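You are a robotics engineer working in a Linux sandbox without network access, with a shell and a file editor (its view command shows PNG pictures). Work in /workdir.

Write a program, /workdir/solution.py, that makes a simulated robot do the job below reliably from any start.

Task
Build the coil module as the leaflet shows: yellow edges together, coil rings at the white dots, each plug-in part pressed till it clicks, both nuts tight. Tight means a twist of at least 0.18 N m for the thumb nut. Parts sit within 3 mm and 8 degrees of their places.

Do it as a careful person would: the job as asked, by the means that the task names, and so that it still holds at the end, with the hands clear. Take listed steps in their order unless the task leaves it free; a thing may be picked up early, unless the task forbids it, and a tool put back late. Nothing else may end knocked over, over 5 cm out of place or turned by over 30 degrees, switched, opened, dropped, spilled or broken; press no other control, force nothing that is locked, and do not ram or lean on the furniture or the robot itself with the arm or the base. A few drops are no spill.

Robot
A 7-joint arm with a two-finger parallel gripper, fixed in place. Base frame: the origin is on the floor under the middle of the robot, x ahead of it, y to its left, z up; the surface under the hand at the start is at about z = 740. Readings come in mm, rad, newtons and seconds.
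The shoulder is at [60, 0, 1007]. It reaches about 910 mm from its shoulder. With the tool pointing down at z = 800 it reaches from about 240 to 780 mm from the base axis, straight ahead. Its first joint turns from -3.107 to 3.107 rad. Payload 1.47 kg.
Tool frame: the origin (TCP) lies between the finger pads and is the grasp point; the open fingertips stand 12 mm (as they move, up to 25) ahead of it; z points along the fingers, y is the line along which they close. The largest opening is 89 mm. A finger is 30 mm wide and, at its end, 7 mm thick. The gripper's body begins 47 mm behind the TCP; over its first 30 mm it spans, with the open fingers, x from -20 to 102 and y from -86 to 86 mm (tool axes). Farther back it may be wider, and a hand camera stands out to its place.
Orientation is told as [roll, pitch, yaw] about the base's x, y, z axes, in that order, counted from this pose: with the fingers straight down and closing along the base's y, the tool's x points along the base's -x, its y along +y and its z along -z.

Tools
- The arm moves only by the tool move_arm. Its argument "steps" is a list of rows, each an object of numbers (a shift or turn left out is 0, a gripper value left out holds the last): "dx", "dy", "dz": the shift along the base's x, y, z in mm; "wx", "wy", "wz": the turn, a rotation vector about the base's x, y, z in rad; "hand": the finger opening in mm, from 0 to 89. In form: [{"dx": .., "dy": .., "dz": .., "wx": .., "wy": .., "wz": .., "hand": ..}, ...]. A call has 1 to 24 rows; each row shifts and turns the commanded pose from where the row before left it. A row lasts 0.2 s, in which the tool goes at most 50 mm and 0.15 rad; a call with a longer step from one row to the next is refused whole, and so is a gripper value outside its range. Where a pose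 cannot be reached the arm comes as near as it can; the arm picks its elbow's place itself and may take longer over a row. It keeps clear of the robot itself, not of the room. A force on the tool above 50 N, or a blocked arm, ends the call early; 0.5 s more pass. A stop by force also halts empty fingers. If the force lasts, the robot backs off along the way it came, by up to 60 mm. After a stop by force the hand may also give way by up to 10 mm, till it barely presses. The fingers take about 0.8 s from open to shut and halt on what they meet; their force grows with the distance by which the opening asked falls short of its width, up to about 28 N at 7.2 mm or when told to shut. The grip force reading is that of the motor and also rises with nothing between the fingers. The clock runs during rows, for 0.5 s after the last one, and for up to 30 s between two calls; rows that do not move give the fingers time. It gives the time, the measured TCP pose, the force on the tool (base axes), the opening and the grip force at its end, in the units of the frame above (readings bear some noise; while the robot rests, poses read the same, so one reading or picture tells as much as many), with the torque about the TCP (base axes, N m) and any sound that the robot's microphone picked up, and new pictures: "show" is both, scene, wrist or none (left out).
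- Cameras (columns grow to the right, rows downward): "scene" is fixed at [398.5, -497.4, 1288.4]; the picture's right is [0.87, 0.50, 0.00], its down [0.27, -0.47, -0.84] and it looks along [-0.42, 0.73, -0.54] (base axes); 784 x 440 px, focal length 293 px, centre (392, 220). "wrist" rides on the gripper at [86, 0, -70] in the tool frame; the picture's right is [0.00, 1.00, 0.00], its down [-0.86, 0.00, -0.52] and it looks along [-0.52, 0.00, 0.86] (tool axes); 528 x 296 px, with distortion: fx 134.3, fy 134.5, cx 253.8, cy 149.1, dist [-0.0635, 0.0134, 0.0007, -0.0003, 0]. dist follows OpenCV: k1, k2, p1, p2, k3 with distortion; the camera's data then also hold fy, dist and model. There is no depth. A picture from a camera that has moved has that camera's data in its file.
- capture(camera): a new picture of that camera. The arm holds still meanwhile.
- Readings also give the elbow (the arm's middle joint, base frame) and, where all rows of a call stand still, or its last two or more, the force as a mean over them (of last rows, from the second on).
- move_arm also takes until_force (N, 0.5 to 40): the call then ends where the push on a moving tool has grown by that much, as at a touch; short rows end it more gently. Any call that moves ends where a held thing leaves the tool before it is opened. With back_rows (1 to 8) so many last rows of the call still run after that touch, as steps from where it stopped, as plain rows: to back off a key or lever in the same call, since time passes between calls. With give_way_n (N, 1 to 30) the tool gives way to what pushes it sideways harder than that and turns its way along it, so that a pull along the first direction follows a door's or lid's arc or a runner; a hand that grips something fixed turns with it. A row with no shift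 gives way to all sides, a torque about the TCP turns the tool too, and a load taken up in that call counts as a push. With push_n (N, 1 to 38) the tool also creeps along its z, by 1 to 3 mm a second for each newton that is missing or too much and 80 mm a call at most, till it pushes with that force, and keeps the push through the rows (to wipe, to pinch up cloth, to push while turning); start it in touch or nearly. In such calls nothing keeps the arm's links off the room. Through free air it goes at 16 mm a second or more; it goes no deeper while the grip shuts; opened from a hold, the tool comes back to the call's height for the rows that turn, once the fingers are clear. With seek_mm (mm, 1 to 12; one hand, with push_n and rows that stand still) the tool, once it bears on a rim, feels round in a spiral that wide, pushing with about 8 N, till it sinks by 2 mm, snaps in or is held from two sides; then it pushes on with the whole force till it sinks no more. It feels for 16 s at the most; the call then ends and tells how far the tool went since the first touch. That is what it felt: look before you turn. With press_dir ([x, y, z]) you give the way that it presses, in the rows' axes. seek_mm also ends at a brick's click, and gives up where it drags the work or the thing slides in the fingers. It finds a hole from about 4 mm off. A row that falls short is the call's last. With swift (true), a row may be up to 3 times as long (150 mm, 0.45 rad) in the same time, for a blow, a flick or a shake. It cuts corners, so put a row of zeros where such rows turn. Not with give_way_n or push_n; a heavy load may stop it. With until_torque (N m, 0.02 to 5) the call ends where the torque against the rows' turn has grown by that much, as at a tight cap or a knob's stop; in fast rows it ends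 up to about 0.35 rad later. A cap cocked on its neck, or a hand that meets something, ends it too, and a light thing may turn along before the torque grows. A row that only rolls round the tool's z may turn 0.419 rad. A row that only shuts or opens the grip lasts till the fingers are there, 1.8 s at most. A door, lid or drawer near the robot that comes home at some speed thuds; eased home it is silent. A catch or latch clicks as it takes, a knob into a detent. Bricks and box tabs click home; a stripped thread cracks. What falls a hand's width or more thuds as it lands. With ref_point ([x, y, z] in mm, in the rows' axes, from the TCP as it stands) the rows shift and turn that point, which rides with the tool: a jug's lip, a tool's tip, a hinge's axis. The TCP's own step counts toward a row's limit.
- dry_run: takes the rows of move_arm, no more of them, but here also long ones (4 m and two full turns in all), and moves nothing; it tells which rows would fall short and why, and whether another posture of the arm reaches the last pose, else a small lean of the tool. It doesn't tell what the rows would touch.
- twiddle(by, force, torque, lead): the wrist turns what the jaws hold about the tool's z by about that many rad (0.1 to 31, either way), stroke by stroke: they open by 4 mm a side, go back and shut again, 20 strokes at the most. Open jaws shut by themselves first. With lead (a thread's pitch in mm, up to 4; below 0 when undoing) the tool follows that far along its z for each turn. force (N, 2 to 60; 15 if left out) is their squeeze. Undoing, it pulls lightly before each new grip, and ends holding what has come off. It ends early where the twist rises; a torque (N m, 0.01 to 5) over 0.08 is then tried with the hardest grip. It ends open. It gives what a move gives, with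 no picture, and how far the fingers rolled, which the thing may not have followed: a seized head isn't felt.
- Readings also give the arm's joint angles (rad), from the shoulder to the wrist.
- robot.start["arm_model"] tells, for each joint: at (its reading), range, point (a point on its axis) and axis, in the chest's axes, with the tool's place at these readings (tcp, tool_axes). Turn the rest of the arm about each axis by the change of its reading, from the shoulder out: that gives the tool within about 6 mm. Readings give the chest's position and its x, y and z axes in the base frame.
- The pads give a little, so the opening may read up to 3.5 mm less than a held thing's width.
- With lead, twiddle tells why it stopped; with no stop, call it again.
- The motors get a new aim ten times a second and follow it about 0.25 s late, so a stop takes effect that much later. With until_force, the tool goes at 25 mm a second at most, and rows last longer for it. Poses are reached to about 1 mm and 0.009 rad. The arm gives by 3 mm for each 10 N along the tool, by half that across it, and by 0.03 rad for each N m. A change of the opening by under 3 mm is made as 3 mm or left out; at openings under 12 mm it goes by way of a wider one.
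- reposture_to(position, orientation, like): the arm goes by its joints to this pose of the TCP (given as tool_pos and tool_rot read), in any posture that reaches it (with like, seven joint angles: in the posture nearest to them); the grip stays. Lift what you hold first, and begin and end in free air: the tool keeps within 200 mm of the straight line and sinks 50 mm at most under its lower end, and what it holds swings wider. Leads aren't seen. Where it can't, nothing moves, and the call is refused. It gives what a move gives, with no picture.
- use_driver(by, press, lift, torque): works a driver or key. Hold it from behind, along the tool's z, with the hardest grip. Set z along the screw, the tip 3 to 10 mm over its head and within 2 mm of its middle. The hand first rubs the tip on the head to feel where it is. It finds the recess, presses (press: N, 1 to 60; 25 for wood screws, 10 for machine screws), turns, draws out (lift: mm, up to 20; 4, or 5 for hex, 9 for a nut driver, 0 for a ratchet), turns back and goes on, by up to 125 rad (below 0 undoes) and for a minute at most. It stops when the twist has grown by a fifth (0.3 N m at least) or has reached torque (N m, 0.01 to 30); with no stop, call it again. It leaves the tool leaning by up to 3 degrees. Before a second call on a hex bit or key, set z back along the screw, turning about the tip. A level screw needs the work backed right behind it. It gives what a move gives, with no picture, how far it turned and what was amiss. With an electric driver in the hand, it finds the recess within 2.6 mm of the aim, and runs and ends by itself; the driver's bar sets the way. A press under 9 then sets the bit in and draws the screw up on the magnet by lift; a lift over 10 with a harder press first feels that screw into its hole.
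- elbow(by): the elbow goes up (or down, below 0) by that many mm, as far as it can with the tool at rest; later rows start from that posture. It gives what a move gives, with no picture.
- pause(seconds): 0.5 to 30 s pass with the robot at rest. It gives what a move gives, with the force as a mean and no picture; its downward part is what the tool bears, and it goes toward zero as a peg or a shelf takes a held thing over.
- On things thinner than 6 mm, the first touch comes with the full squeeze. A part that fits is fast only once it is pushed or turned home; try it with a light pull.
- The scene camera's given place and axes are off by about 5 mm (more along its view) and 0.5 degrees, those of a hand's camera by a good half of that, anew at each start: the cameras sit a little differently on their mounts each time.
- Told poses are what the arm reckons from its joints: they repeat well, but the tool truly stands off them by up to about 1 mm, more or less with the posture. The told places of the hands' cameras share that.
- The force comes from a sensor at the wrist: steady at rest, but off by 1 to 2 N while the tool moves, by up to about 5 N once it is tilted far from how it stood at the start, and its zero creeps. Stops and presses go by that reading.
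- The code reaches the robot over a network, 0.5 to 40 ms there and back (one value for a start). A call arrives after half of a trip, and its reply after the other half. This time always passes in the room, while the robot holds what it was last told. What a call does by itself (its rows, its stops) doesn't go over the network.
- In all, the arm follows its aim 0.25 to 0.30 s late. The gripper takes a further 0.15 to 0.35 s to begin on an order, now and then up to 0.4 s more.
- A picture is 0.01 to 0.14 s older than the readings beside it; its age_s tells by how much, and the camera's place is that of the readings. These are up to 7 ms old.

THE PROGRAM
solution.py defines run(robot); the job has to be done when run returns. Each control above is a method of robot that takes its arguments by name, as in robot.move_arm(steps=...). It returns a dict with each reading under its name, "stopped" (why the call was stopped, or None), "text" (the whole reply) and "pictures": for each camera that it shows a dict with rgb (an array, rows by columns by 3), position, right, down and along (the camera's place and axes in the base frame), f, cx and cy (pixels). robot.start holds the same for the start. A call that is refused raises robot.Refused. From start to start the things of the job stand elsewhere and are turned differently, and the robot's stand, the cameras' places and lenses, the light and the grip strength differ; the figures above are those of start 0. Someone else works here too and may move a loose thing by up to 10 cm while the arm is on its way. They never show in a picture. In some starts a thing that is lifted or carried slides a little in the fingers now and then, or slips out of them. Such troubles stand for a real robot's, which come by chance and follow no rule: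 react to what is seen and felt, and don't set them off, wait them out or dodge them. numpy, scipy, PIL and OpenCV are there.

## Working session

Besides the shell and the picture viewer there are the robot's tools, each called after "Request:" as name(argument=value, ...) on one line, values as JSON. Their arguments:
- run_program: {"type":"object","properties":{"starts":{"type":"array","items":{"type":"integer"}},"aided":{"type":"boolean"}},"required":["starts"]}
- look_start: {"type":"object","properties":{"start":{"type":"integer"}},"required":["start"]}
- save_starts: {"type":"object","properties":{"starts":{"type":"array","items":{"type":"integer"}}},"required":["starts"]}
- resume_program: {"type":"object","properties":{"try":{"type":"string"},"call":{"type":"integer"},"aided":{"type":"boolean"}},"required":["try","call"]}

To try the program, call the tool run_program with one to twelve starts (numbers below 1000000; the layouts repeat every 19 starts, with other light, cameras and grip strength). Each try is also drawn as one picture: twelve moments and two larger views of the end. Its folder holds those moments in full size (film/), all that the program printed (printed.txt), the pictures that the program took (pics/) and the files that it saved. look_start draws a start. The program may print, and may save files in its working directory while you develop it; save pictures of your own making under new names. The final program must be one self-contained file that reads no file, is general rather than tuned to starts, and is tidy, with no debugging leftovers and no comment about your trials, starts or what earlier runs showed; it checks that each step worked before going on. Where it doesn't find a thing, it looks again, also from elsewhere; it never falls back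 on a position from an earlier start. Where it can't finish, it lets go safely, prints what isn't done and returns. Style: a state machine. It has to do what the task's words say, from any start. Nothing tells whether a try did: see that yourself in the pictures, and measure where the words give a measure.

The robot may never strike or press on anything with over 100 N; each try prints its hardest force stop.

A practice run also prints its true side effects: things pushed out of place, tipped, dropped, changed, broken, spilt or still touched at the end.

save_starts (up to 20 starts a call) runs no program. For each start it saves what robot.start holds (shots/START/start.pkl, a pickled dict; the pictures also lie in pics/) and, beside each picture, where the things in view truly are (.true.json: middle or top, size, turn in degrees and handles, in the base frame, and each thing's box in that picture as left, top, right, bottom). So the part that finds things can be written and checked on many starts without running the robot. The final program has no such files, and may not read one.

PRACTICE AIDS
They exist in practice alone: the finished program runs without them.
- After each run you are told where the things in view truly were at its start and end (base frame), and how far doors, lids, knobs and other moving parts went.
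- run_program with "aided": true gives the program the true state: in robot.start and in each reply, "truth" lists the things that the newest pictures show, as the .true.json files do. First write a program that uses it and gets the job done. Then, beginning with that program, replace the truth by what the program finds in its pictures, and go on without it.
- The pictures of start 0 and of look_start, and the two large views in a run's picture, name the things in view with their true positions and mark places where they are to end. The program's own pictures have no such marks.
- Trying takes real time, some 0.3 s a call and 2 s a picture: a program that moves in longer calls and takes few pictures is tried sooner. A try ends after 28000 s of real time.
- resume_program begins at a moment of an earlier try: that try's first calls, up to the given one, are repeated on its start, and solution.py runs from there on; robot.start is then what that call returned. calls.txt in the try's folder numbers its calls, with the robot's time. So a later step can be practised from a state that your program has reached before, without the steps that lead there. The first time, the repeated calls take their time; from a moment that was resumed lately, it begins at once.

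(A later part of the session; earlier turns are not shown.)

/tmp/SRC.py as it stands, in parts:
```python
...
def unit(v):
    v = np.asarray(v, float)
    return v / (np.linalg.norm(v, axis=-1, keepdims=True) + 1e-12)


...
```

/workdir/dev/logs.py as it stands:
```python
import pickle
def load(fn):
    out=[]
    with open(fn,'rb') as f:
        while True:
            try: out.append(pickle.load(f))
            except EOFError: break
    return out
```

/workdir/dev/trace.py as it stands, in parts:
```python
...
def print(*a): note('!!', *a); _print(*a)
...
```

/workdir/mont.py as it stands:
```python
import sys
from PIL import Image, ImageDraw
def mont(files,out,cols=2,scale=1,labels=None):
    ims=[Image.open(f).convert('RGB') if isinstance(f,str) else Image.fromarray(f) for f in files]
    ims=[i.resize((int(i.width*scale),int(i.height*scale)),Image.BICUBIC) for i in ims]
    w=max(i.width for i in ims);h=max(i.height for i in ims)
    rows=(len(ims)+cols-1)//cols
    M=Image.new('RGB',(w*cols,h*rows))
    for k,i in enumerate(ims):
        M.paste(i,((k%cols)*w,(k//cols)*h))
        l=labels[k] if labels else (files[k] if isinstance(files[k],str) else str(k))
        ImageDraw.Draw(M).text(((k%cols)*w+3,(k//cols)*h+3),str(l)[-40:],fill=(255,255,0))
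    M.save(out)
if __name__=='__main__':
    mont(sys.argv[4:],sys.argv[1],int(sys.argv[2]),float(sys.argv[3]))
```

```bash
cd /workdir; export OMP_NUM_THREADS=1; cat > dev/x.py <<'E'
from base import *
L=load('runs/019_start0/log.pkl')
for i in list(range(32,39))+list(range(67,73)):
    n,k,r=L[i]
    if 'tool_pos' in r: print(i,n,len(k.get('steps',[])),np.round(k.get('like',[]),2),r['time'],r['tool_pos'],r['tool_rot'],r['contact_force'],np.round(r['joint angles'],2),r['stopped'])
# reposture statistics and free descents
for run in sorted(glob.glob('runs/01[789]_*')):
    L=load(run+'/log.pkl');dev=[];prev=None;nrep=0
    for i,(n,k,r) in enumerate(L):
        if not isinstance(r,dict) or 'tool_pos' not in r: continue
        if n=='reposture_to':
            nrep+=1;print(run,i,'z %.0f'%k['position'][2],'from',np.round(prev['joint angles'],2),'like',np.round(k['like'],2),'miss %.0f'%np.linalg.norm(np.array(k['position'])-prev['tool_pos']),r['stopped'])
        if k.get('until_force')==7 and not r['stopped']:
            d=np.array(r['tool_pos'])-prev['tool_pos']-np.sum([[s['dx'],s['dy'],s['dz']] for s in k['steps']],0)
            o=unit((np.array(r['tool_pos'])-(60,0,0))*(1,1,0));dev.append([d@o,d@np.cross(Z,o),d[2]])
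        prev=r
    if dev: print(run,len(dev),np.mean(dev,0),np.std(dev,0))
E
python dev/x.py
```

```text
32 move_arm 1 [] 86.4 [524.4, 68.1, 819.5] [0.005, 0.003, 1.588] [0.0, -0.3, 0.1] [ 0.66  0.26 -0.52  2.22  0.19  0.71  1.56] None
33 reposture_to 0 [0.15 0.22 0.   2.23 0.   0.69 1.7 ] 87.7 [523.9, 68.2, 820.3] [0.003, -0.004, 1.581] [0.1, -0.4, -0.1] [ 0.15  0.22 -0.01  2.23  0.01  0.7   1.7 ] None
35 move_arm 20 [] 104.6 [511.6, 30.6, 787.5] [-0.038, 0.921, 2.361] [0.3, -0.3, 0.0] [ 1.69  1.03 -1.16  2.65  0.16 -0.11  1.42] None
36 reposture_to 0 [ 0.62  0.66  0.    2.33  1.47 -0.89 -0.16] 106.0 [523.2, 39.1, 774.2] [-0.095, 0.867, 2.383] [-3.3, 0.3, 5.9] [ 1.56  0.97 -1.09  2.62  0.19 -0.23  1.34] the force on the tool passed its limit at 50 N (the readings are from after the stop); the commanded pose is now the measured one
38 move_arm 2 [] 107.1 [514.1, 30.6, 782.4] [-0.023, 0.913, 2.342] [0.3, -0.2, -0.1] [ 1.67  1.04 -1.14  2.61  0.24 -0.06  1.37] stopped in row 2: the held thing left the tool; the commanded pose is now the measured one
67 move_arm 24 [] 184.4 [678.1, 53.8, 819.4] [0.001, 0.002, 1.55] [0.2, 0.1, -0.2] [ 0.32  0.69 -0.3   1.53  0.23  0.96  1.54] None
68 move_arm 1 [] 185.1 [677.9, 53.7, 819.3] [0.003, 0.002, 1.55] [0.2, 0.0, -0.1] [ 0.32  0.69 -0.3   1.53  0.23  0.96  1.54] None
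70 move_arm 12 [] 198.4 [668.7, 21.1, 788.5] [-0.087, 0.918, 1.85] [0.1, 0.1, -0.1] [ 0.88  0.9  -0.73  1.76 -0.59  0.71  2.09] None
71 reposture_to 0 [ 0.3   0.74  0.    1.7  -1.17  1.04  2.37] 199.6 [655.2, 15.1, 766.7] [-0.01, 0.918, 1.892] [0.3, 1.2, 1.6] [ 0.77  0.87 -0.58  1.75 -0.72  0.78  2.17] the force on the tool passed its limit at 50 N (the readings are from after the stop); the commanded pose is now the measured one
runs/017_start11 11 z 885 from [ 1.01 -0.25 -0.52  2.52 -0.17  0.84  1.51] like [ 0.48 -0.21  0.    2.52  0.    0.83  1.38] miss 1 None
runs/017_start11 26 z 885 from [ 0.87  0.6   0.5   1.53 -0.3   1.1   0.19] like [ 1.25  0.53  0.    1.55  0.    1.06 -0.  ] miss 1 None
runs/017_start11 31 z 885 from [ 1.3   0.39  0.48  1.82 -0.21  0.98 -1.21] like [ 1.71  0.36  0.    1.82  0.    0.96 -1.36] miss 0 None
runs/017_start11 40 z 885 from [ 0.8  -0.41 -0.52  2.65 -0.26  0.87 -1.19] like [ 0.29 -0.36  0.    2.65 -0.    0.85 -1.39] miss 0 None
runs/017_start11 53 z 890 from [ 1.02  0.82  0.47  1.14 -0.35  1.26 -1.48] like [ 1.3   0.77  0.    1.15 -0.    1.22 -1.65] miss 0 None
runs/017_start11 67 z 908 from [ 1.26  0.31 -0.45  1.85  0.15  1.02 -0.08] like [0.85 0.28 0.   1.87 0.   1.   0.03] miss 1 None
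runs/017_start11 126 z 868 from [ 0.98  0.33  0.48  1.96 -0.19  0.9  -1.56] like [ 1.42  0.3   0.    1.96 -0.    0.88 -1.69] miss 0 None
runs/017_start11 172 z 824 from [ 2.49  1.3  -0.62  0.96 -0.56  1.58  2.11] like [ 2.21  1.22  0.    0.93 -1.09  1.79  2.27] miss 1 None
runs/017_start11 193 z 831 from [ 1.12  0.56  0.75  1.87 -0.47  0.91  0.31] like [ 1.79  0.42  0.    1.89  0.    0.83 -0.  ] miss 0 None
runs/017_start11 209 z 908 from [ 1.33  0.43 -0.71  1.76  0.31  1.07  1.26] like [0.72 0.34 0.   1.77 0.   1.03 1.47] miss 1 None
runs/017_start11 215 z 805 from [ 1.29  0.68  0.59  1.69 -0.46  0.92  0.31] like [1.78 0.58 0.   1.72 0.   0.84 0.02] miss 1 None
runs/017_start11 247 z 909 from [ 1.28  0.41 -0.65  1.77  0.29  1.06  1.25] like [0.72 0.34 0.   1.78 0.   1.03 1.45] miss 0 None
runs/017_start11 254 z 814 from [ 1.29  0.66  0.6   1.7  -0.44  0.93  0.3 ] like [1.79 0.57 0.   1.71 0.   0.87 0.02] miss 1 None
runs/017_start11 282 z 831 from [ 1.46  0.76 -0.47  1.42  0.37  1.05  1.46] like [ 1.12  0.71  0.    1.43 -0.    1.    1.68] miss 0 None
runs/017_start11 7 [-0.02 -0.09 -0.48] [0.48 0.39 0.5 ]
runs/018_start0 8 z 885 from [ 1.43 -0.09 -0.46  2.39 -0.05  0.85  1.42] like [ 0.96 -0.09  0.    2.39 -0.    0.84  1.38] miss 1 None
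runs/018_start0 15 z 885 from [ 0.42  0.55 -0.49  1.6   0.28  1.07  1.19] like [ 0.02  0.5   0.    1.61 -0.    1.04  1.35] miss 0 None
runs/018_start0 22 z 885 from [ 0.35  0.57  0.46  1.56 -0.28  1.08  0.17] like [ 0.71  0.52  0.    1.57  0.    1.05 -0.  ] miss 0 None
runs/018_start0 31 z 885 from [ 1.22  0.61  0.56  1.53 -0.35  1.1  -1.14] like [ 1.65  0.54  0.    1.53  0.    1.06 -1.35] miss 1 None
runs/018_start0 40 z 885 from [ 0.92 -0.2  -0.5   2.48 -0.13  0.84 -1.28] like [ 0.42 -0.18  0.    2.48 -0.    0.83 -1.38] miss 1 None
runs/018_start0 78 z 820 from [ 0.64  0.81 -0.6   1.44  0.49  1.05  1.4 ] like [ 0.21  0.71  0.    1.46 -0.    0.97  1.68] miss 1 None
runs/018_start0 91 z 796 from [-1.19  1.29  0.93  1.47  0.41  1.08 -2.09] like [-0.57  1.01 -0.    1.39  1.23  1.52 -2.43] miss 0 None
runs/018_start0 122 z 820 from [ 0.67  0.34 -0.67  2.15  0.31  0.74 -0.22] like [ 0.01  0.27  0.    2.16  0.    0.71 -0.  ] miss 0 None
runs/018_start0 135 z 805 from [-0.84  1.17  0.67  1.34  0.57  1.39 -2.22] like [-0.42  1.05 -0.    1.3   1.09  1.67 -2.43] miss 0 None
runs/018_start0 210 z 795 from [ 0.88  0.55 -0.48  1.9   0.35  0.77  1.77] like [ 0.44  0.49  0.    1.9  -0.    0.74  2.  ] miss 1 None
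runs/018_start0 219 z 797 from [-0.17  0.61  0.68  1.87 -0.52  0.83 -1.5 ] like [ 0.43  0.49  0.    1.89  0.    0.75 -1.84] miss 1 None
runs/018_start0 231 z 820 from [ 1.    0.52 -0.53  1.86  0.34  0.85  1.46] like [0.53 0.46 0.   1.87 0.   0.81 1.69] miss 1 None
runs/018_start0 235 z 786 from [-0.39  1.14  0.8   1.34  0.09  1.37 -2.06] like [ 0.12  0.95  0.    1.31  0.73  1.55 -2.41] miss 1 None
runs/018_start0 242 z 820 from [ 1.01  0.38 -0.59  2.09  0.3   0.76 -0.21] like [ 0.44  0.31  0.    2.1   0.    0.73 -0.  ] miss 0 None
runs/018_start0 249 z 785 from [-0.27  1.03  0.58  1.36  0.3   1.4  -2.2 ] like [ 0.11  0.93  0.    1.33  0.72  1.55 -2.44] miss 0 None
runs/018_start0 258 z 801 from [ 0.54  0.8  -0.51  1.5   0.89  1.46  0.61] like [0.18 0.73 0.   1.54 0.58 1.29 0.76] miss 1 None
runs/018_start0 301 z 796 from [-0.79  1.23  0.54  1.04  0.5   1.54 -2.17] like [-0.51  1.18 -0.    1.    0.95  1.73 -2.33] miss 1 None
runs/018_start0 310 z 817 from [ 0.33  0.67 -0.55  1.66  0.42  0.94 -0.38] like [-0.12  0.59 -0.    1.67  0.    0.88 -0.12] miss 1 None
runs/018_start0 12 [-0.15 -0.03 -0.27] [0.3  0.44 0.49]
runs/018_start11 11 z 885 from [ 1.   -0.25 -0.52  2.52 -0.16  0.84  1.5 ] like [ 0.48 -0.21  0.    2.52  0.    0.83  1.38] miss 0 None
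runs/018_start11 26 z 885 from [ 0.86  0.59  0.51  1.54 -0.31  1.09  0.18] like [ 1.25  0.53  0.    1.55  0.    1.06 -0.  ] miss 1 None
runs/018_start11 31 z 885 from [ 1.3   0.4   0.47  1.81 -0.21  0.99 -1.22] like [ 1.71  0.36  0.    1.82  0.    0.96 -1.36] miss 1 None
runs/018_start11 40 z 885 from [ 0.83 -0.42 -0.54  2.65 -0.28  0.88 -1.17] like [ 0.29 -0.36  0.    2.65 -0.    0.85 -1.39] miss 0 None
runs/018_start11 53 z 890 from [ 1.02  0.82  0.47  1.14 -0.36  1.26 -1.47] like [ 1.3   0.77  0.    1.15 -0.    1.22 -1.65] miss 1 None
runs/018_start11 63 z 908 from [ 1.26  0.31 -0.45  1.86  0.16  1.02 -0.08] like [0.85 0.28 0.   1.86 0.   1.   0.03] miss 1 None
runs/018_start11 79 z 876 from [ 1.43 -0.22 -0.49  2.53 -0.14  0.81 -1.62] like [ 0.94 -0.19  0.    2.53  0.    0.8  -1.73] miss 0 None
runs/018_start11 104 z 829 from [-0.03 -0.1   0.74  2.58  0.12  0.65  1.64] like [ 0.71 -0.08  0.    2.58 -0.    0.64  1.73] miss 0 None
runs/018_start11 127 z 890 from [ 0.7   0.59 -0.55  1.54  0.33  1.11 -0.19] like [ 0.28  0.52  0.    1.56  0.    1.06 -0.  ] miss 0 None
runs/018_start11 177 z 818 from [-0.05  0.73  0.46  1.52 -0.49  0.95 -1.75] like [ 0.31  0.67  0.    1.54 -0.12  0.88 -1.96] miss 1 None
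runs/018_start11 190 z 890 from [ 0.7   0.71 -0.55  1.35  0.38  1.19  1.45] like [0.33 0.63 0.   1.38 0.   1.13 1.65] miss 1 None
runs/018_start11 195 z 818 from [-0.13  0.75  0.57  1.53 -0.59  0.97 -1.7 ] like [ 0.31  0.67  0.    1.55 -0.12  0.88 -1.96] miss 1 None
runs/018_start11 209 z 890 from [ 0.71  0.7  -0.55  1.37  0.37  1.18  1.45] like [0.32 0.63 0.   1.38 0.   1.13 1.65] miss 1 None
runs/018_start11 214 z 818 from [-0.12  0.76  0.57  1.52 -0.58  0.98 -1.7 ] like [ 0.31  0.67  0.    1.54 -0.12  0.88 -1.96] miss 0 None
runs/018_start11 229 z 890 from [ 0.7   0.71 -0.55  1.35  0.38  1.19  1.44] like [0.33 0.63 0.   1.38 0.   1.13 1.65] miss 1 None
runs/018_start11 234 z 818 from [-0.11  0.76  0.56  1.51 -0.58  0.98 -1.7 ] like [ 0.31  0.68  0.    1.54 -0.12  0.89 -1.96] miss 1 None
runs/018_start11 247 z 890 from [ 0.7   0.71 -0.55  1.36  0.37  1.18  1.44] like [0.33 0.64 0.   1.37 0.   1.13 1.65] miss 1 None
runs/018_start11 252 z 818 from [-0.1   0.75  0.54  1.52 -0.56  0.98 -1.72] like [ 0.31  0.67  0.    1.54 -0.12  0.88 -1.97] miss 0 None
runs/018_start11 267 z 890 from [ 0.71  0.7  -0.55  1.37  0.37  1.17  1.44] like [0.33 0.63 0.   1.38 0.   1.13 1.65] miss 0 None
runs/018_start11 272 z 818 from [-0.11  0.75  0.55  1.52 -0.56  0.97 -1.72] like [ 0.31  0.67  0.    1.54 -0.12  0.88 -1.96] miss 1 None
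runs/018_start11 285 z 890 from [ 0.7   0.71 -0.55  1.35  0.37  1.19  1.44] like [0.33 0.64 0.   1.37 0.   1.13 1.65] miss 0 None
runs/018_start11 290 z 818 from [-0.12  0.76  0.56  1.51 -0.58  0.99 -1.71] like [ 0.31  0.67  0.    1.54 -0.12  0.89 -1.97] miss 1 None
runs/018_start11 304 z 890 from [ 0.71  0.71 -0.55  1.35  0.37  1.19  1.45] like [0.33 0.63 0.   1.37 0.   1.13 1.65] miss 1 None
runs/018_start11 309 z 818 from [-0.12  0.76  0.57  1.52 -0.58  0.98 -1.71] like [ 0.31  0.67  0.    1.54 -0.12  0.88 -1.97] miss 1 None
runs/018_start11 324 z 890 from [ 0.71  0.71 -0.55  1.36  0.38  1.18  1.44] like [0.33 0.63 0.   1.38 0.   1.13 1.65] miss 1 None
runs/018_start11 329 z 818 from [-0.12  0.76  0.57  1.52 -0.58  0.98 -1.71] like [ 0.31  0.67  0.    1.54 -0.12  0.88 -1.97] miss 1 None
runs/018_start11 342 z 890 from [ 0.68  0.7  -0.52  1.36  0.36  1.18  1.45] like [0.33 0.63 0.   1.38 0.   1.13 1.65] miss 1 None
runs/018_start11 347 z 818 from [-0.12  0.76  0.57  1.51 -0.58  0.98 -1.71] like [ 0.31  0.67  0.    1.54 -0.12  0.88 -1.97] miss 1 None
runs/018_start11 360 z 890 from [ 0.71  0.7  -0.56  1.36  0.38  1.18  1.44] like [0.33 0.63 0.   1.38 0.   1.13 1.65] miss 0 None
runs/018_start11 365 z 818 from [-0.11  0.75  0.55  1.52 -0.56  0.96 -1.72] like [ 0.31  0.67  0.    1.54 -0.12  0.88 -1.97] miss 1 None
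runs/018_start11 379 z 890 from [ 0.71  0.71 -0.55  1.36  0.37  1.18  1.45] like [0.33 0.63 0.   1.38 0.   1.13 1.65] miss 1 None
runs/018_start11 384 z 818 from [-0.13  0.76  0.58  1.52 -0.58  0.98 -1.71] like [ 0.31  0.67  0.    1.54 -0.12  0.88 -1.97] miss 1 None
runs/018_start11 398 z 890 from [ 0.7   0.7  -0.55  1.36  0.37  1.18  1.44] like [0.33 0.63 0.   1.38 0.   1.13 1.65] miss 1 None
runs/018_start11 403 z 818 from [-0.12  0.77  0.57  1.5  -0.58  0.99 -1.72] like [ 0.3   0.67  0.    1.54 -0.12  0.88 -1.97] miss 1 None
runs/018_start11 416 z 890 from [ 0.71  0.7  -0.55  1.37  0.37  1.17  1.45] like [0.32 0.63 0.   1.38 0.   1.13 1.65] miss 1 None
runs/018_start11 421 z 818 from [-0.13  0.77  0.58  1.51 -0.59  0.98 -1.72] like [ 0.3   0.67  0.    1.54 -0.12  0.88 -1.98] miss 1 None
runs/018_start11 435 z 890 from [ 0.71  0.7  -0.56  1.37  0.38  1.17  1.44] like [0.32 0.63 0.   1.38 0.   1.13 1.65] miss 1 None
runs/018_start11 440 z 818 from [-0.13  0.76  0.57  1.52 -0.58  0.98 -1.72] like [ 0.3   0.67  0.    1.55 -0.12  0.88 -1.98] miss 1 None
runs/018_start11 454 z 890 from [ 0.7   0.7  -0.55  1.36  0.37  1.18  1.44] like [0.32 0.63 0.   1.38 0.   1.13 1.65] miss 0 None
runs/018_start11 459 z 818 from [-0.13  0.75  0.57  1.53 -0.58  0.97 -1.72] like [ 0.3   0.67  0.    1.55 -0.12  0.88 -1.98] miss 1 None
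runs/018_start11 472 z 890 from [ 0.7   0.69 -0.55  1.38  0.37  1.17  1.44] like [0.32 0.63 0.   1.39 0.   1.13 1.65] miss 1 None
runs/018_start11 477 z 818 from [-0.13  0.76  0.57  1.52 -0.58  0.98 -1.72] like [ 0.3   0.67  0.    1.55 -0.12  0.87 -1.98] miss 2 None
runs/018_start11 492 z 890 from [ 0.7   0.69 -0.54  1.38  0.37  1.17  1.44] like [0.32 0.63 0.   1.39 0.   1.13 1.65] miss 0 None
runs/018_start11 497 z 818 from [-0.13  0.76  0.57  1.53 -0.58  0.97 -1.72] like [ 0.3   0.67  0.    1.55 -0.12  0.87 -1.98] miss 1 None
runs/018_start11 512 z 890 from [ 0.71  0.7  -0.56  1.36  0.38  1.18  1.44] like [0.32 0.63 0.   1.39 0.   1.13 1.65] miss 1 None
runs/018_start11 517 z 818 from [-0.13  0.76  0.57  1.52 -0.58  0.98 -1.72] like [ 0.3   0.66  0.    1.56 -0.12  0.87 -1.98] miss 0 None
runs/018_start11 530 z 890 from [ 0.71  0.7  -0.55  1.38  0.37  1.17  1.45] like [0.32 0.62 0.   1.39 0.   1.13 1.65] miss 1 None
runs/018_start11 535 z 818 from [-0.13  0.75  0.57  1.54 -0.58  0.97 -1.71] like [ 0.3   0.66  0.    1.56 -0.12  0.87 -1.98] miss 1 None
runs/018_start11 549 z 890 from [ 0.7   0.69 -0.55  1.38  0.37  1.17  1.44] like [0.32 0.62 0.   1.39 0.   1.12 1.65] miss 1 None
runs/018_start11 554 z 818 from [-0.13  0.75  0.57  1.53 -0.58  0.98 -1.72] like [ 0.3   0.66  0.    1.56 -0.12  0.87 -1.98] miss 1 None
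runs/018_start11 567 z 890 from [ 0.71  0.69 -0.55  1.38  0.37  1.17  1.44] like [0.32 0.62 0.   1.4  0.   1.12 1.65] miss 1 None
runs/018_start11 572 z 818 from [-0.13  0.75  0.57  1.54 -0.58  0.97 -1.72] like [ 0.3   0.66  0.    1.57 -0.12  0.87 -1.98] miss 1 None
runs/018_start11 587 z 890 from [ 0.71  0.69 -0.55  1.39  0.36  1.17  1.45] like [0.32 0.62 0.   1.4  0.   1.12 1.65] miss 1 None
runs/018_start11 592 z 818 from [-0.14  0.74  0.57  1.55 -0.59  0.96 -1.71] like [ 0.3   0.66  0.    1.57 -0.12  0.87 -1.98] miss 1 None
runs/018_start11 605 z 890 from [ 0.71  0.69 -0.55  1.39  0.37  1.17  1.44] like [0.32 0.62 0.   1.4  0.   1.12 1.65] miss 0 None
runs/018_start11 610 z 818 from [-0.14  0.75  0.58  1.54 -0.58  0.96 -1.71] like [ 0.3   0.66  0.    1.57 -0.12  0.87 -1.98] miss 1 None
runs/018_start11 623 z 890 from [ 0.7   0.68 -0.55  1.39  0.36  1.17  1.44] like [0.32 0.62 0.   1.41 0.   1.12 1.65] miss 1 None
runs/018_start11 628 z 818 from [-0.12  0.74  0.55  1.55 -0.56  0.95 -1.73] like [ 0.3   0.66  0.    1.57 -0.11  0.87 -1.99] miss 1 None
runs/018_start11 641 z 890 from [ 0.71  0.69 -0.55  1.39  0.37  1.17  1.44] like [0.32 0.62 0.   1.41 0.   1.12 1.65] miss 1 None
runs/018_start11 646 z 818 from [-0.14  0.74  0.57  1.55 -0.57  0.96 -1.72] like [ 0.3   0.65  0.    1.57 -0.12  0.86 -1.98] miss 1 None
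runs/018_start11 659 z 890 from [ 0.71  0.68 -0.55  1.4   0.37  1.17  1.45] like [0.32 0.61 0.   1.41 0.   1.12 1.65] miss 0 None
runs/018_start11 664 z 818 from [-0.12  0.74  0.55  1.55 -0.56  0.96 -1.73] like [ 0.3   0.66  0.    1.57 -0.12  0.87 -1.98] miss 1 None
runs/018_start11 679 z 890 from [ 0.7   0.69 -0.55  1.38  0.37  1.18  1.44] like [0.32 0.62 0.   1.41 0.   1.12 1.65] miss 1 None
runs/018_start11 684 z 818 from [-0.14  0.75  0.58  1.55 -0.59  0.96 -1.71] like [ 0.3   0.66  0.    1.57 -0.12  0.87 -1.98] miss 1 None
runs/018_start11 697 z 890 from [ 0.7   0.69 -0.55  1.38  0.36  1.17  1.45] like [0.32 0.62 0.   1.4  0.   1.12 1.65] miss 1 None
runs/018_start11 702 z 818 from [-0.12  0.74  0.55  1.54 -0.56  0.96 -1.73] like [ 0.3   0.66  0.    1.57 -0.12  0.87 -1.98] miss 1 None
runs/018_start11 717 z 890 from [ 0.71  0.69 -0.55  1.39  0.37  1.17  1.44] like [0.32 0.61 0.   1.41 0.   1.12 1.65] miss 0 None
< truncated lines 111-143 >
...2  1.45] like [0.09 0.56 0.   1.71 0.   0.87 1.68] miss 0 None
runs/018_start2 442 z 791 from [-0.48  0.7   0.57  1.69 -0.41  0.9  -1.32] like [-0.    0.62 -0.    1.7   0.05  0.86 -1.61] miss 1 None
runs/018_start2 460 z 820 from [ 0.51  0.63 -0.51  1.69  0.37  0.92  1.44] like [0.09 0.56 0.   1.71 0.   0.87 1.68] miss 1 None
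runs/018_start2 464 z 791 from [-0.44  0.69  0.54  1.7  -0.43  0.9  -1.3 ] like [ 0.01  0.61  0.    1.71  0.02  0.84 -1.57] miss 1 None
runs/018_start2 484 z 820 from [ 0.52  0.63 -0.52  1.69  0.38  0.92  1.44] like [0.09 0.56 0.   1.71 0.   0.87 1.68] miss 1 None
runs/018_start2 488 z 791 from [-0.45  0.71  0.55  1.67 -0.4   0.92 -1.31] like [ 0.    0.62  0.    1.69  0.04  0.87 -1.59] miss 1 None
runs/018_start2 511 z 820 from [ 0.51  0.63 -0.51  1.68  0.37  0.93  1.45] like [0.09 0.56 0.   1.71 0.   0.87 1.68] miss 1 None
runs/018_start2 515 z 791 from [-0.46  0.71  0.56  1.68 -0.41  0.91 -1.31] like [-0.    0.62 -0.    1.7   0.05  0.86 -1.6 ] miss 2 None
runs/018_start2 532 z 820 from [ 0.51  0.63 -0.51  1.69  0.37  0.92  1.44] like [0.09 0.56 0.   1.71 0.   0.87 1.68] miss 0 None
runs/018_start2 536 z 792 from [-0.46  0.71  0.56  1.67 -0.4   0.93 -1.32] like [-0.    0.62 -0.    1.68  0.05  0.87 -1.6 ] miss 1 None
runs/018_start2 553 z 820 from [ 0.52  0.63 -0.52  1.69  0.38  0.92  1.45] like [0.09 0.56 0.   1.71 0.   0.87 1.68] miss 0 None
runs/018_start2 557 z 791 from [-0.47  0.7   0.56  1.69 -0.41  0.9  -1.32] like [-0.    0.62 -0.    1.7   0.05  0.86 -1.61] miss 1 None
runs/018_start2 576 z 820 from [ 0.51  0.62 -0.51  1.7   0.37  0.91  1.44] like [0.09 0.56 0.   1.71 0.   0.87 1.68] miss 0 None
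runs/018_start2 603 z 837 from [ 0.37  0.45  0.58  1.92 -0.33  0.86 -1.31] like [ 0.9   0.39  0.    1.93 -0.    0.83 -1.53] miss 1 None
runs/018_start2 26 [-0.08  0.04 -0.05] [0.43 0.34 0.38]
runs/018_start3 11 z 885 from [ 1.18 -0.08 -0.5   2.38 -0.05  0.84  1.41] like [ 0.68 -0.07  0.    2.38 -0.    0.84  1.38] miss 1 None
runs/018_start3 30 z 885 from [ 1.23  0.78  0.71  1.32 -0.51  1.21 -1.08] like [ 1.7   0.67  0.    1.33 -0.    1.14 -1.35] miss 1 None
runs/018_start3 39 z 885 from [ 0.99 -0.23 -0.46  2.51 -0.13  0.84 -1.28] like [ 0.52 -0.21  0.    2.52 -0.    0.83 -1.38] miss 1 None
runs/018_start3 115 z 945 from [ 1.06  0.4  -0.49  1.63  0.2   1.16 -0.17] like [ 0.65  0.36  0.    1.63  0.    1.15 -0.04] miss 1 None
runs/018_start3 185 z 897 from [ 0.22  1.05  0.43  0.84 -0.43  0.9  -1.49] like [ 0.41  1.01  0.    0.86  0.02  0.85 -1.65] miss 1 None
runs/018_start3 191 z 897 from [ 0.68  1.06 -0.44  0.83  0.45  0.9   1.48] like [ 0.49  1.01  0.    0.86 -0.02  0.85  1.65] miss 0 None
runs/018_start3 201 z 897 from [ 0.19  1.09  0.52  0.8  -0.52  0.93 -1.47] like [ 0.41  1.01  0.    0.85  0.02  0.86 -1.65] miss 1 None
runs/018_start3 207 z 897 from [ 0.69  1.05 -0.43  0.84  0.44  0.89  1.48] like [ 0.49  1.01  0.    0.85 -0.02  0.86  1.65] miss 1 None
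runs/018_start3 219 z 897 from [ 0.18  1.07  0.51  0.84 -0.52  0.91 -1.44] like [ 0.41  1.01  0.    0.85  0.02  0.86 -1.65] miss 1 None
runs/018_start3 225 z 897 from [ 0.69  1.05 -0.44  0.85  0.44  0.88  1.48] like [ 0.49  1.01  0.    0.85 -0.02  0.86  1.65] miss 1 None
runs/018_start3 235 z 897 from [ 0.18  1.06  0.52  0.84 -0.52  0.9  -1.46] like [ 0.41  1.01  0.    0.85  0.02  0.86 -1.65] miss 1 None
runs/018_start3 241 z 897 from [ 0.68  1.06 -0.44  0.84  0.44  0.89  1.48] like [ 0.49  1.01  0.    0.85 -0.02  0.86  1.65] miss 1 None
runs/018_start3 251 z 897 from [ 0.19  1.08  0.51  0.82 -0.52  0.92 -1.46] like [ 0.41  1.01  0.    0.85  0.02  0.86 -1.65] miss 1 None
runs/018_start3 257 z 897 from [ 0.7   1.05 -0.44  0.85  0.44  0.88  1.48] like [ 0.49  1.01  0.    0.85 -0.02  0.86  1.65] miss 1 None
runs/018_start3 268 z 897 from [ 0.19  1.08  0.51  0.82 -0.52  0.92 -1.46] like [ 0.41  1.02  0.    0.85  0.02  0.86 -1.65] miss 1 None
runs/018_start3 274 z 897 from [ 0.69  1.05 -0.43  0.84  0.43  0.89  1.48] like [ 0.5   1.02  0.    0.85 -0.02  0.86  1.65] miss 0 None
runs/018_start3 284 z 897 from [ 0.19  1.08  0.52  0.82 -0.52  0.92 -1.46] like [ 0.41  1.02  0.    0.85  0.02  0.86 -1.65] miss 1 None
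runs/018_start3 290 z 897 from [ 0.69  1.07 -0.43  0.81  0.44  0.91  1.48] like [ 0.5   1.02  0.    0.85 -0.02  0.86  1.65] miss 1 None
runs/018_start3 300 z 897 from [ 0.19  1.08  0.52  0.81 -0.52  0.92 -1.46] like [ 0.41  1.02  0.    0.84  0.02  0.86 -1.65] miss 1 None
runs/018_start3 306 z 897 from [ 0.68  1.06 -0.42  0.82  0.44  0.9   1.49] like [ 0.5   1.02  0.    0.84 -0.02  0.86  1.65] miss 1 None
runs/018_start3 318 z 897 from [ 0.19  1.08  0.51  0.82 -0.52  0.92 -1.46] like [ 0.41  1.02  0.    0.84  0.02  0.86 -1.65] miss 1 None
runs/018_start3 324 z 897 from [ 0.69  1.06 -0.44  0.82  0.43  0.9   1.5 ] like [ 0.5   1.02  0.    0.84 -0.02  0.86  1.65] miss 0 None
runs/018_start3 335 z 897 from [ 0.18  1.08  0.51  0.82 -0.52  0.92 -1.46] like [ 0.41  1.02  0.    0.85  0.02  0.86 -1.65] miss 1 None
runs/018_start3 341 z 897 from [ 0.68  1.06 -0.44  0.83  0.44  0.89  1.48] like [ 0.49  1.02  0.    0.85 -0.02  0.86  1.65] miss 0 None
runs/018_start3 352 z 897 from [ 0.19  1.09  0.52  0.8  -0.52  0.93 -1.46] like [ 0.41  1.02  0.    0.84  0.02  0.86 -1.65] miss 1 None
runs/018_start3 358 z 897 from [ 0.68  1.06 -0.44  0.82  0.44  0.9   1.49] like [ 0.49  1.02  0.    0.84 -0.02  0.86  1.65] miss 0 None
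runs/018_start3 370 z 897 from [ 0.2   1.08  0.5   0.8  -0.51  0.93 -1.47] like [ 0.41  1.02  0.    0.84  0.02  0.86 -1.65] miss 1 None
runs/018_start3 376 z 897 from [ 0.68  1.06 -0.44  0.83  0.44  0.9   1.49] like [ 0.49  1.02  0.    0.84 -0.02  0.86  1.65] miss 1 None
runs/018_start3 388 z 897 from [ 0.18  1.07  0.52  0.83 -0.52  0.91 -1.45] like [ 0.41  1.02  0.    0.84  0.02  0.86 -1.65] miss 1 None
runs/018_start3 394 z 897 from [ 0.68  1.06 -0.43  0.82  0.44  0.9   1.48] like [ 0.49  1.02  0.    0.84 -0.02  0.86  1.65] miss 1 None
runs/018_start3 404 z 897 from [ 0.19  1.08  0.52  0.81 -0.52  0.92 -1.45] like [ 0.41  1.02  0.    0.84  0.02  0.86 -1.65] miss 0 None
runs/018_start3 410 z 897 from [ 0.68  1.07 -0.44  0.81  0.44  0.91  1.49] like [ 0.49  1.02  0.    0.84 -0.02  0.86  1.65] miss 1 None
runs/018_start3 420 z 897 from [ 0.18  1.08  0.52  0.82 -0.52  0.91 -1.46] like [ 0.41  1.02  0.    0.84  0.02  0.86 -1.65] miss 1 None
runs/018_start3 426 z 897 from [ 0.68  1.06 -0.43  0.83  0.44  0.9   1.49] like [ 0.49  1.02  0.    0.84 -0.02  0.86  1.65] miss 0 None
runs/018_start3 436 z 897 from [ 0.19  1.09  0.51  0.8  -0.52  0.93 -1.47] like [ 0.41  1.02  0.    0.84  0.02  0.86 -1.65] miss 1 None
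runs/018_start3 442 z 897 from [ 0.69  1.06 -0.43  0.83  0.44  0.89  1.48] like [ 0.49  1.02  0.    0.84 -0.02  0.86  1.65] miss 1 None
runs/018_start3 452 z 897 from [ 0.19  1.08  0.51  0.8  -0.51  0.92 -1.47] like [ 0.41  1.02  0.    0.84  0.02  0.86 -1.65] miss 1 None
runs/018_start3 458 z 897 from [ 0.68  1.07 -0.43  0.81  0.44  0.91  1.48] like [ 0.49  1.02  0.    0.84 -0.02  0.86  1.65] miss 1 None
runs/018_start3 468 z 897 from [ 0.19  1.08  0.5   0.82 -0.52  0.92 -1.45] like [ 0.41  1.02  0.    0.84  0.02  0.86 -1.65] miss 0 None
runs/018_start3 474 z 897 from [ 0.68  1.06 -0.43  0.82  0.43  0.9   1.48] like [ 0.49  1.02  0.    0.84 -0.02  0.86  1.65] miss 0 None
runs/018_start3 486 z 897 from [ 0.19  1.07  0.52  0.82 -0.52  0.92 -1.46] like [ 0.41  1.02  0.    0.84  0.02  0.86 -1.65] miss 1 None
runs/018_start3 492 z 897 from [ 0.68  1.06 -0.43  0.82  0.43  0.91  1.49] like [ 0.5   1.02  0.    0.84 -0.02  0.86  1.65] miss 1 None
runs/018_start3 502 z 897 from [ 0.19  1.08  0.51  0.82 -0.51  0.91 -1.47] like [ 0.41  1.02  0.    0.84  0.02  0.86 -1.65] miss 1 None
runs/018_start3 508 z 897 from [ 0.69  1.05 -0.44  0.84  0.44  0.88  1.48] like [ 0.5   1.02  0.    0.84 -0.02  0.86  1.65] miss 0 None
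runs/018_start3 518 z 897 from [ 0.19  1.08  0.51  0.81 -0.52  0.92 -1.46] like [ 0.41  1.02  0.    0.84  0.02  0.86 -1.65] miss 1 None
runs/018_start3 524 z 897 from [ 0.68  1.06 -0.43  0.83  0.44  0.89  1.48] like [ 0.5   1.02  0.    0.84 -0.02  0.86  1.65] miss 1 None
runs/018_start3 535 z 897 from [ 0.19  1.08  0.51  0.81 -0.52  0.92 -1.46] like [ 0.41  1.02  0.    0.84  0.02  0.86 -1.65] miss 1 None
runs/018_start3 541 z 897 from [ 0.69  1.06 -0.43  0.84  0.44  0.89  1.48] like [ 0.5   1.02  0.    0.84 -0.02  0.86  1.65] miss 1 None
runs/018_start3 551 z 897 from [ 0.19  1.08  0.52  0.82 -0.52  0.92 -1.46] like [ 0.41  1.02  0.    0.84  0.02  0.86 -1.65] miss 1 None
runs/018_start3 557 z 897 from [ 0.68  1.06 -0.43  0.82  0.44  0.9   1.48] like [ 0.5   1.02  0.    0.84 -0.02  0.86  1.65] miss 0 None
runs/018_start3 569 z 897 from [ 0.2   1.09  0.51  0.79 -0.52  0.93 -1.46] like [ 0.41  1.02  0.    0.84  0.02  0.86 -1.65] miss 1 None
runs/018_start3 575 z 897 from [ 0.68  1.06 -0.43  0.83  0.44  0.9   1.48] like [ 0.49  1.02  0.    0.84 -0.02  0.86  1.65] miss 0 None
runs/018_start3 587 z 897 from [ 0.19  1.08  0.51  0.81 -0.51  0.92 -1.46] like [ 0.41  1.02  0.    0.83  0.02  0.86 -1.65] miss 1 None
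runs/018_start3 593 z 897 from [ 0.69  1.06 -0.44  0.83  0.44  0.9   1.49] like [ 0.49  1.02  0.    0.83 -0.02  0.86  1.65] miss 1 None
runs/018_start3 604 z 897 from [ 0.18  1.08  0.52  0.82 -0.52  0.91 -1.45] like [ 0.41  1.02  0.    0.84  0.02  0.86 -1.65] miss 1 None
runs/018_start3 610 z 897 from [ 0.68  1.06 -0.43  0.82  0.43  0.9   1.49] like [ 0.49  1.02  0.    0.84 -0.02  0.86  1.65] miss 1 None
runs/018_start3 620 z 897 from [ 0.19  1.08  0.52  0.81 -0.52  0.92 -1.46] like [ 0.41  1.02  0.    0.84  0.02  0.86 -1.65] miss 1 None
runs/018_start3 626 z 897 from [ 0.68  1.06 -0.44  0.83  0.44  0.9   1.48] like [ 0.49  1.02  0.    0.84 -0.02  0.86  1.65] miss 1 None
runs/018_start3 637 z 897 from [ 0.2   1.08  0.5   0.8  -0.51  0.92 -1.46] like [ 0.41  1.03  0.    0.83  0.02  0.87 -1.65] miss 1 None
runs/018_start3 643 z 897 from [ 0.68  1.07 -0.43  0.81  0.43  0.91  1.49] like [ 0.5   1.03  0.    0.83 -0.02  0.87  1.65] miss 1 None
runs/018_start3 646 z 823 from [ 0.19  1.03  0.39  1.07 -0.22  0.75 -0.08] like [ 0.41  0.99  0.    1.07  0.24  0.76 -0.3 ] miss 1 None
runs/018_start3 722 z 897 from [ 0.22  1.07  0.43  0.82 -0.44  0.9  -1.48] like [ 0.41  1.03  0.    0.83  0.02  0.87 -1.65] miss 1 None
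runs/018_start3 728 z 897 from [ 0.68  1.07 -0.44  0.81  0.44  0.91  1.49] like [ 0.49  1.03  0.    0.83 -0.02  0.87  1.65] miss 0 None
runs/018_start3 739 z 897 from [ 0.2   1.08  0.5   0.8  -0.52  0.92 -1.46] like [ 0.41  1.03  0.    0.83  0.02  0.87 -1.65] miss 1 None
runs/018_start3 745 z 897 from [ 0.68  1.07 -0.43  0.8   0.44  0.91  1.49] like [ 0.49  1.03  0.    0.83 -0.02  0.87  1.65] miss 1 None
runs/018_start3 755 z 897 from [ 0.19  1.07  0.5   0.83 -0.51  0.91 -1.46] like [ 0.41  1.03  0.    0.83  0.02  0.87 -1.65] miss 1 None
runs/018_start3 761 z 897 from [ 0.68  1.07 -0.44  0.81  0.43  0.91  1.49] like [ 0.5   1.03  0.    0.83 -0.02  0.87  1.65] miss 1 None
runs/018_start3 43 [0.02 0.03 0.18] [0.34 0.47 0.3 ]
runs/019_start0 7 z 897 from [ 1.6   1.   -0.51  0.96  0.51  0.86  1.44] like [ 1.35  0.95  0.    0.96 -0.02  0.81  1.66] miss 1 None
runs/019_start0 17 z 903 from [ 0.22  0.51  0.61  1.66 -0.03  1.06 -1.59] like [ 0.73  0.44  0.    1.65  0.29  1.09 -1.81] miss 1 None
runs/019_start0 33 z 820 from [ 0.66  0.26 -0.52  2.22  0.19  0.71  1.56] like [0.15 0.22 0.   2.23 0.   0.69 1.7 ] miss 1 None
runs/019_start0 36 z 787 from [ 1.69  1.03 -1.16  2.65  0.16 -0.11  1.42] like [ 0.62  0.66  0.    2.33  1.47 -0.89 -0.16] miss 1 the force on the tool passed its limit at 50 N (the readings are from after the stop); the commanded pose is now the measured one
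runs/019_start0 42 z 820 from [ 1.22  0.5  -1.12  2.19  0.63  0.83  1.25] like [0.15 0.22 0.   2.23 0.   0.69 1.7 ] miss 1 None
runs/019_start0 71 z 788 from [ 0.88  0.9  -0.73  1.76 -0.59  0.71  2.09] like [ 0.3   0.74  0.    1.7  -1.17  1.04  2.37] miss 0 the force on the tool passed its limit at 50 N (the readings are from after the stop); the commanded pose is now the measured one
runs/019_start0 84 z 788 from [ 0.7   0.77 -0.49  1.79 -0.87  0.82  2.25] like [ 0.3   0.7   0.    1.76 -1.18  1.04  2.37] miss 1 None
runs/019_start0 92 z 802 from [-0.48  1.07  0.46  1.03  0.16  1.44  1.  ] like [-0.24  1.03 -0.    1.01  0.53  1.52  0.84] miss 1 None
runs/019_start0 107 z 844 from [ 0.22  0.42  0.61  1.95 -0.32  0.87 -1.39] like [ 0.77  0.35  0.    1.96  0.    0.83 -1.62] miss 0 None
runs/019_start0 5 [-0.23 -0.21 -0.42] [0.3  0.42 0.36]
runs/019_start11 6 z 890 from [ 1.72  0.85 -0.56  1.12  0.43  1.29  1.44] like [1.4  0.77 0.   1.15 0.   1.22 1.65] miss 1 None
runs/019_start11 106 z 827 from [ 0.31 -0.09  0.6   2.58  0.08  0.63  1.67] like [ 0.9  -0.07  0.    2.57 -0.    0.64  1.73] miss 1 None
runs/019_start11 149 z 820 from [ 0.41 -0.4   0.74  2.82  0.43  0.66  1.45] like [ 1.07 -0.31  0.    2.84  0.    0.61  1.76] miss 1 None
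runs/019_start11 6 [ 0.17 -0.17 -0.17] [0.38 0.34 0.48]
runs/019_start2 16 z 829 from [ 1.57  0.77 -0.75  1.61  0.13  1.    1.67] like [ 0.99  0.62  0.    1.6  -0.45  1.05  2.02] miss 1 None
runs/019_start2 28 z 890 from [ 0.31  0.57  0.62  1.6  -0.36  1.09 -1.43] like [ 0.8   0.48  0.    1.61  0.    1.04 -1.65] miss 0 None
runs/019_start2 49 z 820 from [ 0.66  0.29 -0.6   2.2   0.25  0.72  1.53] like [0.07 0.23 0.   2.22 0.   0.7  1.7 ] miss 1 None
runs/019_start2 59 z 796 from [-0.86  1.23  0.74  1.22  0.38  1.37 -2.11] like [-0.43  1.09 -0.    1.17  1.    1.63 -2.36] miss 1 None
runs/019_start2 69 z 809 from [ 0.42  0.69 -0.56  1.64  0.44  0.94 -0.3 ] like [-0.03  0.61 -0.    1.67  0.    0.87 -0.03] miss 0 None
runs/019_start2 77 z 835 from [ 0.26  0.47  0.6   1.92 -0.34  0.86 -1.4 ] like [ 0.8   0.39  0.    1.93 -0.    0.82 -1.63] miss 0 None
runs/019_start2 4 [ 0.2  -0.25  0.13] [0.5  0.4  1.44]
runs/019_start3 6 z 892 from [ 1.64  1.05 -0.57  0.82  0.53  1.17  1.46] like [ 1.41  0.99  0.    0.83 -0.01  1.12  1.65] miss 1 None
runs/019_start3 10 z 834 from [ 1.04  1.05  0.52  0.97 -0.26  1.04 -0.94] like [ 1.3   0.99  0.    0.98  0.25  1.03 -1.15] miss 1 None
runs/019_start3 18 z 905 from [ 1.58  0.62 -0.79  1.58  0.18  1.16  1.67] like [ 0.97  0.48  0.    1.57 -0.27  1.17  1.96] miss 1 None
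runs/019_start3 66 z 876 from [ 0.74 -0.16  0.47  2.48  0.1   0.81 -0.08] like [ 1.21 -0.14  0.    2.48  0.    0.8  -0.  ] miss 1 None
runs/019_start3 202 z 885 from [ 1.61 -0.09 -0.55  2.38 -0.06  0.83  1.43] like [ 1.06 -0.07  0.    2.37 -0.    0.84  1.38] miss 0 None
runs/019_start3 223 z 885 from [ 1.27  0.76  0.64  1.32 -0.46  1.2  -1.1 ] like [ 1.7   0.67  0.    1.33 -0.    1.14 -1.35] miss 1 None
runs/019_start3 232 z 885 from [ 0.99 -0.23 -0.46  2.51 -0.13  0.84 -1.28] like [ 0.52 -0.21  0.    2.52 -0.    0.83 -1.38] miss 0 None
runs/019_start3 254 z 843 from [ 1.02  0.92  0.55  1.1  -0.61  1.59 -0.36] like [ 1.32  0.85  0.    1.12 -0.22  1.5  -0.54] miss 1 None
runs/019_start3 6 [-0.12 -0.07  0.09] [0.33 0.44 0.25]
```

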